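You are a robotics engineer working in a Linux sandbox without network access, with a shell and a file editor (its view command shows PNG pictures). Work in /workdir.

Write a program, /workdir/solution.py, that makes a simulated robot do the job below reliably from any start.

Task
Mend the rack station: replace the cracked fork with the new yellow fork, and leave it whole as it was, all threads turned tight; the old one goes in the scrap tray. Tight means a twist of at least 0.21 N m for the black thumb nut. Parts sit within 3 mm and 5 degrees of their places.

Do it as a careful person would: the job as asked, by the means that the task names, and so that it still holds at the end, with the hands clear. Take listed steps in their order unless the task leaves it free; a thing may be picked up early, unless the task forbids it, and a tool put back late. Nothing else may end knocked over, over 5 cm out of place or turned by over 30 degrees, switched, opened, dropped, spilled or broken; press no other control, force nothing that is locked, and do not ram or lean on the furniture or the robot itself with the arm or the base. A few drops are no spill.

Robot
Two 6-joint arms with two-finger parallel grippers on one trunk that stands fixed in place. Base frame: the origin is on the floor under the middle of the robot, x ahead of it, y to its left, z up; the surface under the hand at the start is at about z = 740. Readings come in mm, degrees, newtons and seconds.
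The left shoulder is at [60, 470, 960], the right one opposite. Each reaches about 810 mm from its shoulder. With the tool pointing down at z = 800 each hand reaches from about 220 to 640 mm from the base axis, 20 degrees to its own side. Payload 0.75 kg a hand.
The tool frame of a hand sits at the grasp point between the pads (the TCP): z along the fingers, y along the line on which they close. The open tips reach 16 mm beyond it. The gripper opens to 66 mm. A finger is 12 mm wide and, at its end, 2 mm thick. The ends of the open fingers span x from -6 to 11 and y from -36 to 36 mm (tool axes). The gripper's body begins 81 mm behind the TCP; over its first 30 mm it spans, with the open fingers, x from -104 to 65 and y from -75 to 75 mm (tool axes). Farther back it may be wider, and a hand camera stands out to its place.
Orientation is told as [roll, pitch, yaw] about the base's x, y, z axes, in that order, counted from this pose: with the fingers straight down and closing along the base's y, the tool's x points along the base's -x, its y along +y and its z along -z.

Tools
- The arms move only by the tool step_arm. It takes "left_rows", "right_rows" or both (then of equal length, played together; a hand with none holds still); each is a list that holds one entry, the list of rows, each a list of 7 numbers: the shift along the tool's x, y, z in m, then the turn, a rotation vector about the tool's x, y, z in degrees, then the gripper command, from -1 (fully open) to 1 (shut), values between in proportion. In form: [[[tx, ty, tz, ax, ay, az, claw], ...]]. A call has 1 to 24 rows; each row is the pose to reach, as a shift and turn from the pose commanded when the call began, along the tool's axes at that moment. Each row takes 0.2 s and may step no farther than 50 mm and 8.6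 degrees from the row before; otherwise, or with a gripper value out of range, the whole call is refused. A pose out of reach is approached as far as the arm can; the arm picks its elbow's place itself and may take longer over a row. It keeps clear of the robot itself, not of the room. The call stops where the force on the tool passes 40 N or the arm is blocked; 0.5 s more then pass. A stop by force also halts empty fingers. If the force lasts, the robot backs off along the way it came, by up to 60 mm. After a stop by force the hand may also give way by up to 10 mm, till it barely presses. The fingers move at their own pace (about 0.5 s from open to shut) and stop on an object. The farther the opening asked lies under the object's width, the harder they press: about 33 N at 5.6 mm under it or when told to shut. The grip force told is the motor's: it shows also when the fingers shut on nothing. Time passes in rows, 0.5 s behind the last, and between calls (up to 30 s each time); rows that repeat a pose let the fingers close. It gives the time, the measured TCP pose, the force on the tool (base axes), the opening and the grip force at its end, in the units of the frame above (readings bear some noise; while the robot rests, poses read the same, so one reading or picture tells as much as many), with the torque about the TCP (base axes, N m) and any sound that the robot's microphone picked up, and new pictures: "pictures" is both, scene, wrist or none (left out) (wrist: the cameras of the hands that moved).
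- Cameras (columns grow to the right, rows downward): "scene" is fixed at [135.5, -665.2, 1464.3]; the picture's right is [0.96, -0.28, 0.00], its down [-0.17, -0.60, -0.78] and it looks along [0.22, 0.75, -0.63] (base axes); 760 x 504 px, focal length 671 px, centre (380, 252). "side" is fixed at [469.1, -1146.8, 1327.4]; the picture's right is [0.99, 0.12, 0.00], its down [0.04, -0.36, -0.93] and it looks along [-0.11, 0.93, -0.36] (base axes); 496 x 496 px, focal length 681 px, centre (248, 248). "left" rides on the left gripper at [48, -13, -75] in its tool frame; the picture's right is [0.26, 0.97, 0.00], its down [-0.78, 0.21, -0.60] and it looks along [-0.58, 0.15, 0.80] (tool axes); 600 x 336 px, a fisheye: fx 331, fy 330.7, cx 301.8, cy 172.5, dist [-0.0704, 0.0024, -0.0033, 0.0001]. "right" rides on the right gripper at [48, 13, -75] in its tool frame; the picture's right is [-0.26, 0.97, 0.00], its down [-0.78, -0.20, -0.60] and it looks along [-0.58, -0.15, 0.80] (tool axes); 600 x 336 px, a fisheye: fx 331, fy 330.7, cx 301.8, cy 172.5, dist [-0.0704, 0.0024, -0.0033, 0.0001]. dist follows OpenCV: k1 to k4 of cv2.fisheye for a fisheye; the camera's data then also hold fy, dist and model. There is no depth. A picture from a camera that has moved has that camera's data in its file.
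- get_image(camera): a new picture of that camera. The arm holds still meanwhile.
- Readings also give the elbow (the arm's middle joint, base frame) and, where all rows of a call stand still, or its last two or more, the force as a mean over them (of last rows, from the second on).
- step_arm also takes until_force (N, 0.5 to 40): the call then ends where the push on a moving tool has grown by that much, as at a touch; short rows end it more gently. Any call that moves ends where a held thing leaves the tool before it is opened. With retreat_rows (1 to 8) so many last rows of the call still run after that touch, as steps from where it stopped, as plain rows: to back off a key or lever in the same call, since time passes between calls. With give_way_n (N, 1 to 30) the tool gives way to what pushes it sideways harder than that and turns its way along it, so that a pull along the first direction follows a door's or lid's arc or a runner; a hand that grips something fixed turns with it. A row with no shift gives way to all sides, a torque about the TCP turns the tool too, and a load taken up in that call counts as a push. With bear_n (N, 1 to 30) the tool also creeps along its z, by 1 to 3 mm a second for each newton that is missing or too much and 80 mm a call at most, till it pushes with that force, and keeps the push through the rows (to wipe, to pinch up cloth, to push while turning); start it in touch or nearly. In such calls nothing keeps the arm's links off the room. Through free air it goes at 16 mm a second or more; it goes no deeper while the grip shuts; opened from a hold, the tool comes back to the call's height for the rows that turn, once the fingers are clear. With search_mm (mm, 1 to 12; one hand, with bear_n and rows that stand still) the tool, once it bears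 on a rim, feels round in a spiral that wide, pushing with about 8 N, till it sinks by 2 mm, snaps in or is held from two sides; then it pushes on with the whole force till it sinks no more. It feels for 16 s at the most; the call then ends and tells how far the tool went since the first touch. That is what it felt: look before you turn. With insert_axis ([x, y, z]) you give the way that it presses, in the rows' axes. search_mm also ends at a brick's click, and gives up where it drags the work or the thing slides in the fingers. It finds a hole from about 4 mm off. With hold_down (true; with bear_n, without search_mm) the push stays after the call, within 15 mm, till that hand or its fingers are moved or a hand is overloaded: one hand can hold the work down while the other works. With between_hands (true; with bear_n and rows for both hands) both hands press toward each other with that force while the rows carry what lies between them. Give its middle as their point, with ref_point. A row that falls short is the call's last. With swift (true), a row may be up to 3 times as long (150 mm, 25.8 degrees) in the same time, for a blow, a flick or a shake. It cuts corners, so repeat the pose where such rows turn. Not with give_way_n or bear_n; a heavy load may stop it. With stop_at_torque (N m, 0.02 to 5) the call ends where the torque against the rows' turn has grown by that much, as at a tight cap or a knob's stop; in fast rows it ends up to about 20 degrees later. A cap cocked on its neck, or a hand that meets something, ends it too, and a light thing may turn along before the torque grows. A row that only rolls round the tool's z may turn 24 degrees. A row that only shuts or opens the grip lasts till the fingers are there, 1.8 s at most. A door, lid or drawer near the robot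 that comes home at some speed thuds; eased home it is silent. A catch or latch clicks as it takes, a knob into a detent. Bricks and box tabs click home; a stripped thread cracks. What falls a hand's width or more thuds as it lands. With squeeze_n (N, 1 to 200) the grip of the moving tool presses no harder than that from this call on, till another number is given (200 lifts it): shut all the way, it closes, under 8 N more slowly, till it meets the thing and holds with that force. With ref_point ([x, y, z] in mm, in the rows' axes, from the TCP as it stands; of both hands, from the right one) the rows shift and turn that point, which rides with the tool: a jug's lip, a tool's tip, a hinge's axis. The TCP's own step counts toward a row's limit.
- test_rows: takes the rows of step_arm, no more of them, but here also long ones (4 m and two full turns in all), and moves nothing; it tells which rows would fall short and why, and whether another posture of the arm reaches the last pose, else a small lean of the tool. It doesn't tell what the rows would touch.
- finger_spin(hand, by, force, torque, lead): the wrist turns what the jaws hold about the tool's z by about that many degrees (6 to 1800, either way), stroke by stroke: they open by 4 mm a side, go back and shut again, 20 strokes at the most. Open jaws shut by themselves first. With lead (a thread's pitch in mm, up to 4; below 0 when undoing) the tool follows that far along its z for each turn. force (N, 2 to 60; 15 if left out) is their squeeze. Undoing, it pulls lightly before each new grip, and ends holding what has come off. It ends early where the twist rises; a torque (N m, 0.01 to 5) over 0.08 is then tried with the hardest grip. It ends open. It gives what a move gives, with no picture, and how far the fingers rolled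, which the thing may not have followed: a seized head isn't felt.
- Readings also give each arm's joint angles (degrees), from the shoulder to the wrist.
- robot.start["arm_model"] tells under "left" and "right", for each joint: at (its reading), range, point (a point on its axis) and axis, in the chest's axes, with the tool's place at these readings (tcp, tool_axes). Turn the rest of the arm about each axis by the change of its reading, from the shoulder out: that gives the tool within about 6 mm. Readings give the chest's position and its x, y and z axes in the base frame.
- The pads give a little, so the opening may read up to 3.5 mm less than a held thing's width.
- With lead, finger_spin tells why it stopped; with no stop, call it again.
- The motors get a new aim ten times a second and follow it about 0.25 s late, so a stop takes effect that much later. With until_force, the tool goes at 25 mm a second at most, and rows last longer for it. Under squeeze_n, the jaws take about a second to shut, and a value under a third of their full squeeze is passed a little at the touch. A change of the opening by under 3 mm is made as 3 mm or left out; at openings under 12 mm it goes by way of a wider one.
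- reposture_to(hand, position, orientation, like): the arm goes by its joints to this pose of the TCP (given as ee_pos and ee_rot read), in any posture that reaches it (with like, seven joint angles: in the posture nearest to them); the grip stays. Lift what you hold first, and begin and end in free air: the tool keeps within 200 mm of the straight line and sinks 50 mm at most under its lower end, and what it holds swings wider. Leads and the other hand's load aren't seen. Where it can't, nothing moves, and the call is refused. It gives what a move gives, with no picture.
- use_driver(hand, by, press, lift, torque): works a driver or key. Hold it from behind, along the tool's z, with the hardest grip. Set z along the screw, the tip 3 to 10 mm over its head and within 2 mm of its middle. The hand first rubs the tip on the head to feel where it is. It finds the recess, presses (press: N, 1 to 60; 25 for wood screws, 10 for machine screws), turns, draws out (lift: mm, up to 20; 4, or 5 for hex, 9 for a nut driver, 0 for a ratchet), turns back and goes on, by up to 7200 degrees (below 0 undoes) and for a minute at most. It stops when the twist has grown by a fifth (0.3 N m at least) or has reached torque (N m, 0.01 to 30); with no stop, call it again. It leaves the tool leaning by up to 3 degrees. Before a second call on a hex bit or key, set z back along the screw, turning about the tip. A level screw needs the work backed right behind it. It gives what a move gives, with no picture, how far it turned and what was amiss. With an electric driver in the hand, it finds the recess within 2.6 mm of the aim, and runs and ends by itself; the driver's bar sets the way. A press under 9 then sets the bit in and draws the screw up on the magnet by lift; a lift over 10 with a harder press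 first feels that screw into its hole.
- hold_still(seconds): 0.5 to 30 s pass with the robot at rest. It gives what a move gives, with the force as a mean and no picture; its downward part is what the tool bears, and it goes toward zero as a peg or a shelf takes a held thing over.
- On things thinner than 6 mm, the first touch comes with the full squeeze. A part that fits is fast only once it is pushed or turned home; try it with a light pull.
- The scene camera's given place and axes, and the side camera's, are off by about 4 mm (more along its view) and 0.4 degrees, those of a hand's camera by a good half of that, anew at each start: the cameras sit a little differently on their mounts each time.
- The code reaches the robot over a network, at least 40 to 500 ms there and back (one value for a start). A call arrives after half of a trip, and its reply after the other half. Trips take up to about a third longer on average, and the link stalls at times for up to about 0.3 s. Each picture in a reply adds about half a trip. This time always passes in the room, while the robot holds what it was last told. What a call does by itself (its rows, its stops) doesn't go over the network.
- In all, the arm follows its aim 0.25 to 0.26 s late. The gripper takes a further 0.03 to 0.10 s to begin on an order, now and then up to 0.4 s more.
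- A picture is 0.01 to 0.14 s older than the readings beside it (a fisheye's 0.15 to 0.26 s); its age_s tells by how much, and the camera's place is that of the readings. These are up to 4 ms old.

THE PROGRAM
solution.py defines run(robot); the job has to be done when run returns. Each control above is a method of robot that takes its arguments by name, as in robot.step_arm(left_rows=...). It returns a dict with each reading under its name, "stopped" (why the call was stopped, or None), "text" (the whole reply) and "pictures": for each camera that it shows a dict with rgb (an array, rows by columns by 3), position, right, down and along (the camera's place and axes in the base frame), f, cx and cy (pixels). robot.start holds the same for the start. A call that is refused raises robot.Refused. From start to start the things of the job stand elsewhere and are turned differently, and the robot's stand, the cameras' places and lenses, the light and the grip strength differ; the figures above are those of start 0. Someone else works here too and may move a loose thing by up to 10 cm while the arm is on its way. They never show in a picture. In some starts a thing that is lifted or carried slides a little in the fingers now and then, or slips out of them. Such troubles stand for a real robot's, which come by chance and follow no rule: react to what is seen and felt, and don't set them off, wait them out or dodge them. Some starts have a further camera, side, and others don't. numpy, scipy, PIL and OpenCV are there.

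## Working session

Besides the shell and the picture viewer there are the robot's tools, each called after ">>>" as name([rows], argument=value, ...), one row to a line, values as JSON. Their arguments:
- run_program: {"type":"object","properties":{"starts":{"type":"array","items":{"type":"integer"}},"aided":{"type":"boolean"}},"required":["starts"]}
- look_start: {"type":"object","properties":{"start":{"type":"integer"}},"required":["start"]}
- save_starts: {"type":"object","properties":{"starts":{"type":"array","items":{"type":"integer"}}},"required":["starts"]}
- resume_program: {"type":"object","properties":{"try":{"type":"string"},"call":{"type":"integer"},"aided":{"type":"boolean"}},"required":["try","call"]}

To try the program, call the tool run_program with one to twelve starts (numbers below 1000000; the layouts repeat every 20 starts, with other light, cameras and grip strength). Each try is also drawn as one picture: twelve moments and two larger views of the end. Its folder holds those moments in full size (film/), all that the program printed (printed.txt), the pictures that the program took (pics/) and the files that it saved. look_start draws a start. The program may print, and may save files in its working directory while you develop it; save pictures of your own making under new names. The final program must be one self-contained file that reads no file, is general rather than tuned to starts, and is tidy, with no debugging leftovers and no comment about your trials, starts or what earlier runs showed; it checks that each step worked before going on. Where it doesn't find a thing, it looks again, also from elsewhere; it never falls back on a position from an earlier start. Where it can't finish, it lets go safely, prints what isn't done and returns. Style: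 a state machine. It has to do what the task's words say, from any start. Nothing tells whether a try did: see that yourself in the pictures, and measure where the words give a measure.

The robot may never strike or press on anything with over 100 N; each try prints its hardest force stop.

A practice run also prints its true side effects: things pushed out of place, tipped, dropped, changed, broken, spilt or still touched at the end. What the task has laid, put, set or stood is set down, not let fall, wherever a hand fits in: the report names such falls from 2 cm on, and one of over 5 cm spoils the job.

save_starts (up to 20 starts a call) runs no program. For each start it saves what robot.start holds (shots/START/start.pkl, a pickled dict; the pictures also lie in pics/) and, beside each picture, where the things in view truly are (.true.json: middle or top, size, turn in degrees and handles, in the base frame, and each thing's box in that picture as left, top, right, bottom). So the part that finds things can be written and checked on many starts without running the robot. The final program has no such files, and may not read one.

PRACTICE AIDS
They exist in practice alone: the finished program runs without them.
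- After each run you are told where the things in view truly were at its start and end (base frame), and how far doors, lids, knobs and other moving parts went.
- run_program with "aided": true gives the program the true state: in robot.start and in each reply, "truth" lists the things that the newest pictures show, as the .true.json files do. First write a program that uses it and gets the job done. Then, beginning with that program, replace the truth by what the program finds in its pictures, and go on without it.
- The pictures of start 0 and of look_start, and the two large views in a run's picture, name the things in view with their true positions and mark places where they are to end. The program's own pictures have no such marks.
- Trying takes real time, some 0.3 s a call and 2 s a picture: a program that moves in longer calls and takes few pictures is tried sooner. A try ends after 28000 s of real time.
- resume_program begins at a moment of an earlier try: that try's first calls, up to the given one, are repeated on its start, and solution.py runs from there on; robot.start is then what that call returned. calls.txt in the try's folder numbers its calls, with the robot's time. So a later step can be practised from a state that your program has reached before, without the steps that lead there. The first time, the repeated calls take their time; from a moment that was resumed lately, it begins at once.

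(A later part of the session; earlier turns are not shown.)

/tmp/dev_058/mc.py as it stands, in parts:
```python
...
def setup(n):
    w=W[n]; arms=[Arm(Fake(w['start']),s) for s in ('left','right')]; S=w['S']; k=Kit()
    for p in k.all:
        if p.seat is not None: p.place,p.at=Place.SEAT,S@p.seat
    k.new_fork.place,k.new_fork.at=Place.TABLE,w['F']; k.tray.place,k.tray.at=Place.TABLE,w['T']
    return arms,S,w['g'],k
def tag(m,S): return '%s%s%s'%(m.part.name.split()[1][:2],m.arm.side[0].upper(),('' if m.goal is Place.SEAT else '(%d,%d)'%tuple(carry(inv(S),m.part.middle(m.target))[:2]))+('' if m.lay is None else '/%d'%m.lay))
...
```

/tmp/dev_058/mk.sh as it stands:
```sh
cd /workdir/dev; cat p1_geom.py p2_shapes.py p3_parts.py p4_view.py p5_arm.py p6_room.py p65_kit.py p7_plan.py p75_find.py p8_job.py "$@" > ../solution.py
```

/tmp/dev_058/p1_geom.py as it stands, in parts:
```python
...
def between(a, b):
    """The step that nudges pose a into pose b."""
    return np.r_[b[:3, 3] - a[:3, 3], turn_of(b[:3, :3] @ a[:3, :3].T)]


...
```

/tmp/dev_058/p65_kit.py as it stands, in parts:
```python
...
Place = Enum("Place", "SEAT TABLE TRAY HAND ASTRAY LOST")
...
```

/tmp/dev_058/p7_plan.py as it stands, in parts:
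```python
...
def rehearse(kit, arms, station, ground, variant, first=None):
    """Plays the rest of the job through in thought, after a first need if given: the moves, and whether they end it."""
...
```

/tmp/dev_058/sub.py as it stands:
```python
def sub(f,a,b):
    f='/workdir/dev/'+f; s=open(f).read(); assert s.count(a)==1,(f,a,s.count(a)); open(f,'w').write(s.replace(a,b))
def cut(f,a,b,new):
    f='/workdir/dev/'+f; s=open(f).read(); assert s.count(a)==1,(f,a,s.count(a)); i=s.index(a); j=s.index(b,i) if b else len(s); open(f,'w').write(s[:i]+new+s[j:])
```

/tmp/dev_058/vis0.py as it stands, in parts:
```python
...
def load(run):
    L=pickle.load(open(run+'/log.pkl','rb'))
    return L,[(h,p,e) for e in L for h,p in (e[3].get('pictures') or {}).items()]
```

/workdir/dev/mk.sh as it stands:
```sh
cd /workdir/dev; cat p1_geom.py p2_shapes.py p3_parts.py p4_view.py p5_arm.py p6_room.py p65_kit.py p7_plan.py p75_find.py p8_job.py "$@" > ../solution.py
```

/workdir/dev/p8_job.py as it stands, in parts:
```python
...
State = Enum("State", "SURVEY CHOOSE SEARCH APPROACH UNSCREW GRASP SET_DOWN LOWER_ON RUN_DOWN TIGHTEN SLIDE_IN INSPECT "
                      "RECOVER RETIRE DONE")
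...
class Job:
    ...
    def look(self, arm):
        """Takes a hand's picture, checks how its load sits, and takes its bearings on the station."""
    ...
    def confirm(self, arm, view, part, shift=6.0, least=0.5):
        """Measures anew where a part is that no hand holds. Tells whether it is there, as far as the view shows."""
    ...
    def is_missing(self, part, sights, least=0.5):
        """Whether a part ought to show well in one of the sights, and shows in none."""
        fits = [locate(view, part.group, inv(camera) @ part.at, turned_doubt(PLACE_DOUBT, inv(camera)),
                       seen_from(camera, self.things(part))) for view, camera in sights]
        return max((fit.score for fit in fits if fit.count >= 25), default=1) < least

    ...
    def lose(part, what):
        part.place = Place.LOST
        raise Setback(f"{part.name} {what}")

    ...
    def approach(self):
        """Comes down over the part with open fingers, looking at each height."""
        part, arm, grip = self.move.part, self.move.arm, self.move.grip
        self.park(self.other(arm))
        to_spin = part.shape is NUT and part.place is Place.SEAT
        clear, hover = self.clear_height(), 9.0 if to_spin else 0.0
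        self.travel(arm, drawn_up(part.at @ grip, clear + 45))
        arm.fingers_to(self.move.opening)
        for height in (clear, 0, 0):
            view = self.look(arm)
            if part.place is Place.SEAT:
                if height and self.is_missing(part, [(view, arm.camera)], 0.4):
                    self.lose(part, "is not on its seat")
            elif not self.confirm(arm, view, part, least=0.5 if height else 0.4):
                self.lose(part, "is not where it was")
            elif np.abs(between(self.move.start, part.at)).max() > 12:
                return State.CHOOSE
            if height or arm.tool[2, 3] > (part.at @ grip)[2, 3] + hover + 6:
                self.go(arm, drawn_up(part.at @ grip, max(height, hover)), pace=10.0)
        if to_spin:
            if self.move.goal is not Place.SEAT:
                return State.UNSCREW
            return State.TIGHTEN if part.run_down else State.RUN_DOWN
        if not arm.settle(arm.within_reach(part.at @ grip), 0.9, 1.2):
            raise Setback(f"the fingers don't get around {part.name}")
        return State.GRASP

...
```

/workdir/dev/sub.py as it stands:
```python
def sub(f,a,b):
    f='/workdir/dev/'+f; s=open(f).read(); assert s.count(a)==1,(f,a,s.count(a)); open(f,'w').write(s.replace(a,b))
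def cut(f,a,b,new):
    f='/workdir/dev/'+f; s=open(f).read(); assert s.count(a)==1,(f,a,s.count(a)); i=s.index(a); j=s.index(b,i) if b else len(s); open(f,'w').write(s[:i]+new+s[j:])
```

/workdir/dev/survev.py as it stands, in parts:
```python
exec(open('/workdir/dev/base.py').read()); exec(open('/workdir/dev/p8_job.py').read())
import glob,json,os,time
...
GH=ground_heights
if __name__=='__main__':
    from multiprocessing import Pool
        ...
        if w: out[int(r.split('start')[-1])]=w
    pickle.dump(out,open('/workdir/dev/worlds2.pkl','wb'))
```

View /workdir/v/m.png

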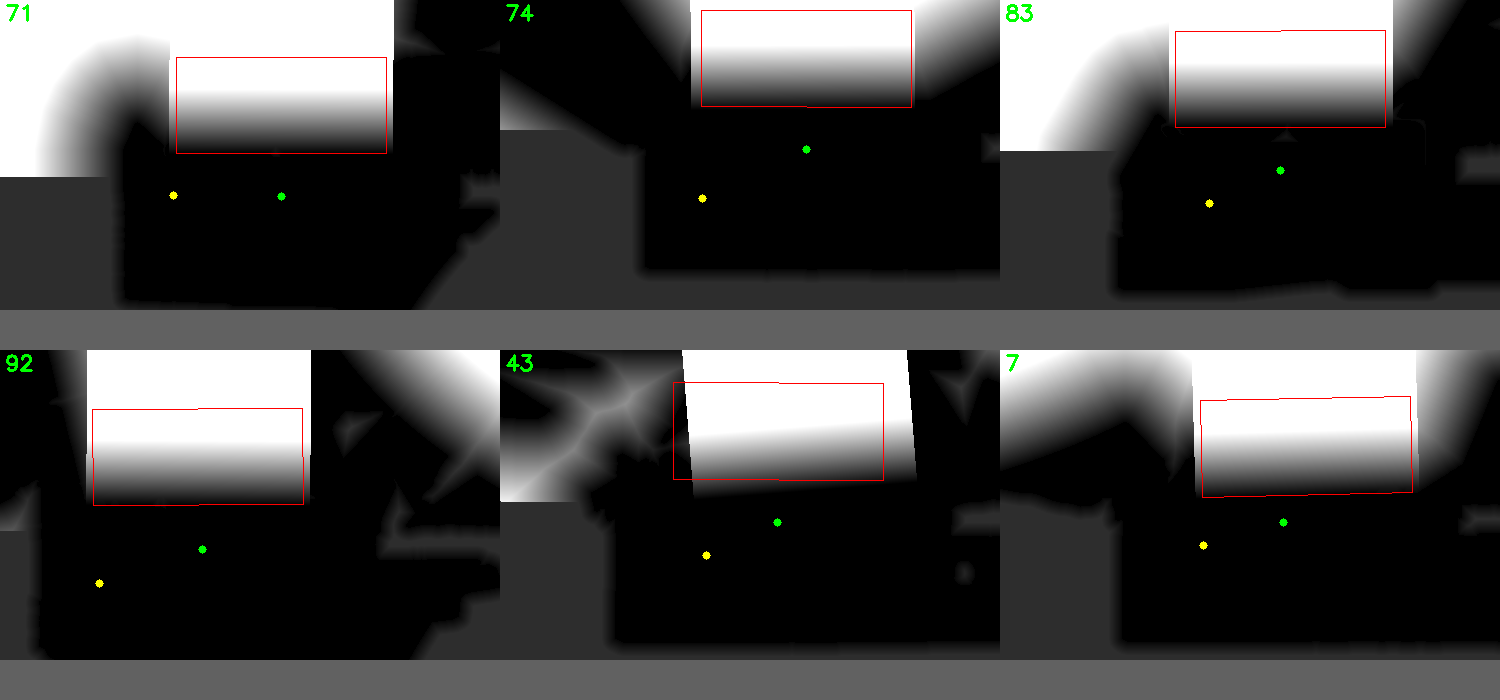

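```bash
cd /workdir; cat > dev/mc2.py <<'E'
import sys; src=open('/workdir/dev/mc.py').read(); exec(src[:src.index("if __name__")])
W=pickle.load(open('/workdir/dev/worlds2.pkl','rb')); MODE=sys.argv[1]
def plain(n):
    res=[]
    for key in ('g0','g'):
        arms,S,g,k=setup(n); moves,whole=rehearse(k,arms,S,W[n][key],0)
        res.append((whole,[tag(m,S)+'%d'%([i for i,q in enumerate(m.part.grips) if np.allclose(q,m.grip)] or [-1])[0] for m in moves]))
    d=[(a,b) for a,b in zip(res[0][1],res[1][1]) if a!=b]
    return '%d %s%s'%(n,'ok' if res[1][0] else 'NOT WHOLE (old %s)'%res[0][0],' %d/%d %s'%(len(res[0][1]),len(res[1][1]),d[:3]) if d else '')
if __name__=='__main__':
    cv2.setNumThreads(1)
    if MODE=='plain':
        for r in Pool(2).imap(plain,sorted(W)): print(r,end='; ',flush=True)
    else:
        if len(sys.argv)>4:
            for w in W.values(): w['g']=w['g0']
        for r in Pool(2).imap(one,[int(a) for a in sys.argv[3].split(',')] if sys.argv[2]=='-' else range(int(sys.argv[2]),int(sys.argv[3]))): print(r,flush=True)
E
OMP_NUM_THREADS=1 OPENBLAS_NUM_THREADS=1 timeout 575 python dev/mc2.py plain
```

```text
2 ok 10/10 [('clL(14,150)2', 'clL(0,164)2')]; 3 ok 11/11 [('clL(30,164)4', 'clL(0,179)4')]; 4 ok; 6 ok; 7 ok 11/11 [('riR(14,-135)-1', 'riR(0,-149)-1'), ('leR(-30,-179)-1', 'leR(-60,-179)-1'), ('clL(30,179)4', 'clR(-151,-194)3')]; 8 ok 11/11 [('clL(15,254)4', 'clL(0,254)4')]; 9 ok; 10 ok; 11 ok 10/10 [('yeL4', 'yeL0')]; 12 ok; 13 ok; 15 ok; 16 ok 10/10 [('clL(29,150)2', 'clL(0,179)2')]; 17 ok; 18 ok 10/10 [('clL(0,149)4', 'clL(-15,164)4')]; 19 ok; 21 ok; 22 ok 10/10 [('clL(15,149)2', 'clL(0,164)2')]; 23 ok 10/10 [('clL(28,165)4', 'clL(-1,179)4')]; 25 ok 10/10 [('clL(16,149)4', 'clL(1,149)4')]; 30 ok; 33 ok; 34 ok; 36 ok 10/10 [('clL(29,150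)7', 'clL(0,194)2'), ('clL7', 'clL2')]; 39 ok 10/10 [('clL(29,150)7', 'clL(-90,149)2'), ('clL7', 'clL2')]; 41 ok; 42 ok 10/10 [('clL(16,149)2', 'clL(1,164)2')]; 43 ok 10/10 [('clL(29,165)4', 'clL(0,179)4')]; 44 ok; 45 ok 10/10 [('clL(14,150)4', 'clL(0,164)4')]; 46 ok; 47 ok 10/10 [('clL(28,180)4', 'clR(-118,-210)3'), ('clL4', 'clR3')]; 48 ok; 49 ok; 50 ok 11/11 [('clL(30,209)4', 'clL(15,224)4')]; 51 ok 10/10 [('yeL4', 'yeL0')]; 60 ok 11/11 [('clL(0,194)4', 'clL(-14,195)4')]; 63 ok 11/11 [('clL(30,164)4', 'clL(0,179)4')]; 65 ok 10/10 [('clL(14,150)4', 'clL(-15,164)4')]; 66 ok; 69 ok; 71 ok 10/10 [('yeL4', 'yeL0')]; 74 ok; 78 ok 10/10 [('clL(15,149)4', 'clL(0,149)4')]; 83 ok 11/11 [('clL(30,164)4', 'clL(0,179)4')]; 92 ok; 95 ok; 
```

```bash
cd /workdir && python - <<'E'
exec(open('/workdir/dev/sub.py').read())
sub('p8_job.py','''        for height in (clear, 0, 0):
            view = self.look(arm)
            if part.place is Place.SEAT:
                if height and self.is_missing(part, [(view, arm.camera)], 0.4):
                    self.lose(part, "is not on its seat")
            elif not self.confirm(arm, view, part, least=0.5 if height else 0.4):
                self.lose(part, "is not where it was")
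            elif np.abs(between(self.move.start, part.at)).max() > 12:
                return State.CHOOSE
''','''        seen = False
        for height in (clear, 0, 0):
            view = self.look(arm)
            if part.place is Place.SEAT:
                if height and self.is_missing(part, [(view, arm.camera)], 0.4):
                    self.lose(part, "is not on its seat")
            else:
                seen = self.confirm(arm, view, part, least=0.4 if seen else 0.5)
                if not seen and not height:
                    self.lose(part, "is not where it was")
                if np.abs(between(self.move.start, part.at)).max() > 12:
                    return State.CHOOSE
''')
E
(OMP_NUM_THREADS=1 OPENBLAS_NUM_THREADS=1 python dev/mc2.py move 0 235 > /tmp/mv.txt; OMP_NUM_THREADS=1 OPENBLAS_NUM_THREADS=1 python dev/mc2.py drop 0 188 > /tmp/dr.txt); for f in /tmp/mv.txt /tmp/dr.txt; do grep -c ^ok $f; grep -c skip $f; grep DEAD $f | cut -c1-150; done
```

```text
Still running in the background as job /tmp/bash_jobs.1000/5f591b9952e7 (pid 15522).
```

```bash
for f in /tmp/mv.txt /tmp/dr.txt; do grep -c ^ok $f; grep -c skip $f; grep DEAD $f | cut -c1-150; done
```

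```text
224
0
grep: /tmp/dr.txt: No such file or directory
grep: /tmp/dr.txt: No such file or directory
grep: /tmp/dr.txt: No such file or directory
```

```bash
cd /workdir && sh dev/mk.sh && python dev/lint.py | grep -v "^unused" ; python dev/lint.py | grep -c "^unused"; awk '{ if (length($0)>120) print FILENAME": "FNR }' solution.py; diff solution.py dev/final_058.py; cp solution.py dev/final_073.py
```

```text
attrs never read set()
triple blanks []
13
112d111
< PAPER = (250, 5, 0, 20)
277d275
< LEAFLET_RIDGE, LEAFLET_SIDE, LEAFLET_HEIGHT = 134.0, 210.0, 265.0
365,375d362
< def leaflet_shape():
<     """A tent of card. Origin under the middle of the foot of its face, which leans back along x."""
<     shape = Shape(8.0)
<     sides = (-LEAFLET_SIDE, LEAFLET_SIDE)
<     face = [(0, y, 0) for y in sides] + [(LEAFLET_RIDGE, y, LEAFLET_HEIGHT) for y in sides[::-1]]
<     shape.solid(face + [(193, y, 0) for y in sides], PAPER)
<     for a, b in zip(face, face[1:] + face[:1]):
<         shape.edge(a, b)
<     return shape
< 
< 
377d363
< LEAFLET = leaflet_shape()
979c965,966
< CLUTTER_HEIGHT, CLUTTER_SLOPE = 45.0, 1.4
---
> CLUTTER_HEIGHT = 45.0
> LEAFLET_HEIGHT, LEAFLET_SLOPE = 270.0, 1.4
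1027c1014
< def ground_heights(sights, things, station, leaflet):
---
> def ground_heights(sights, things, station):
1036,1040c1023
<     heights = TABLE_Z + ~bare * np.minimum(6 + CLUTTER_SLOPE * inward, np.where(behind, LEAFLET_HEIGHT, CLUTTER_HEIGHT))
<     if leaflet is not None:
<         depth, side, _ = np.moveaxis(carry(inv(leaflet), CELLS), 2, 0)
<         face = np.clip((depth + 4) * LEAFLET_HEIGHT / LEAFLET_RIDGE, 0, LEAFLET_HEIGHT)
<         heights = np.maximum(heights, TABLE_Z + face * (np.abs(side) < LEAFLET_SIDE + 14))
---
>     heights = TABLE_Z + ~bare * np.minimum(6 + LEAFLET_SLOPE * inward, np.where(behind, LEAFLET_HEIGHT, CLUTTER_HEIGHT))
1801,1814d1783
<     def find_leaflet(self, sights):
<         """The leaflet behind the station, if it shows: its foot as the best sight has it, its ends as they all do."""
<         x, y = self.station[:2, 3]
<         group, spots = [(LEAFLET, pose())], grid(x + 110, x + 260, y - 120, y + 121, 6)
< 
<         def support(at):
<             fits = [refine(view, group, inv(camera) @ at, inv(camera) @ at, turned_doubt(ROUGH, inv(camera)),
<                            seen_from(camera, self.things())) for view, camera in sights]
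<             return sum(fit.count * (fit.score - 0.4) for fit in fits)
< 
<         finds = [self.pick_out(view, camera, group, spots, range(-9, 10, 3), self.things()) for view, camera in sights]
<         foot, score = max(finds, key=lambda find: find[1])
<         return max((foot @ pose((0, side, 0)) for side in range(-160, 161, 8)), key=support) if score > 0.52 else None
< 
1924,1925c1893
<         opening = View(self.robot.start["pictures"]["scene"])
<         for view, camera in chain([(opening, opening.told)], self.far_sights()):
---
>         for view, camera in self.far_sights():
1938,1939c1906
<         leaflet = self.find_leaflet([(opening, opening.told), *first])
<         self.ground = ground_heights(first, self.things(), self.station, leaflet)
---
>         self.ground = ground_heights(first, self.things(), self.station)
1998d1964
<         seen = False
2004,2009c1970,1973
<             else:
<                 seen = self.confirm(arm, view, part, least=0.4 if seen else 0.5)
<                 if not seen and not height:
<                     self.lose(part, "is not where it was")
<                 if np.abs(between(self.move.start, part.at)).max() > 12:
<                     return State.CHOOSE
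---
>             elif not self.confirm(arm, view, part, least=0.5 if height else 0.4):
>                 self.lose(part, "is not where it was")
>             elif np.abs(between(self.move.start, part.at)).max() > 12:
>                 return State.CHOOSE
```

```bash
cd /workdir && cmp solution.py dev/final_073.py && echo same && wc solution.py; grep -c . /tmp/mv.txt /tmp/dr.txt; grep DEAD /tmp/mv.txt /tmp/dr.txt | head; ls /tmp/bash_jobs.1000/5f591b9952e7; cat /tmp/bash_jobs.1000/5f591b9952e7/rc
```

```text
same
  2289  12962 107225 solution.py
/tmp/mv.txt:229
pid
stderr
stdout
waitergrep: /tmp/dr.txt: No such file or directory
grep: /tmp/dr.txt: No such file or directory
cat: /tmp/bash_jobs.1000/5f591b9952e7/rc: No such file or directory
```

```bash
cd /workdir && tail -3 /tmp/mv.txt; nproc; ps aux --sort=-%cpu | head -5 | cut -c1-200
```

```text
ok | 226 L65 tool holder tip0 at [-99 -75] yaw -0 | riR(-149,-165) leR(-149,-225) clL(0,164) crR(-18,-204) yeR 6s
ok | 227 L66 tool holder tip0 at [-134    2] yaw 1 | riL(-73,105) leL(16,134) clL(-133,121) crL(-151,-103) crR(-19,-203) 8s
ok | 228 L69 tool holder tip0 at [-98 -61] yaw -0 | riR(-120,74) leL(0,224) clL(-135,194) crR(-16,-203) yeL 5s
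2
USER       PID %CPU %MEM    VSZ   RSS TTY      STAT START   TIME COMMAND
root         1  0.4  0.3  68236 15276 ?        S<Ll Dec28   5:15 /process_api --firecracker-init --addr 0.0.0.0:2024 --max-ws-buffer-size 32768 --block-local-connections --log-vsock-port 5002 --contro
```

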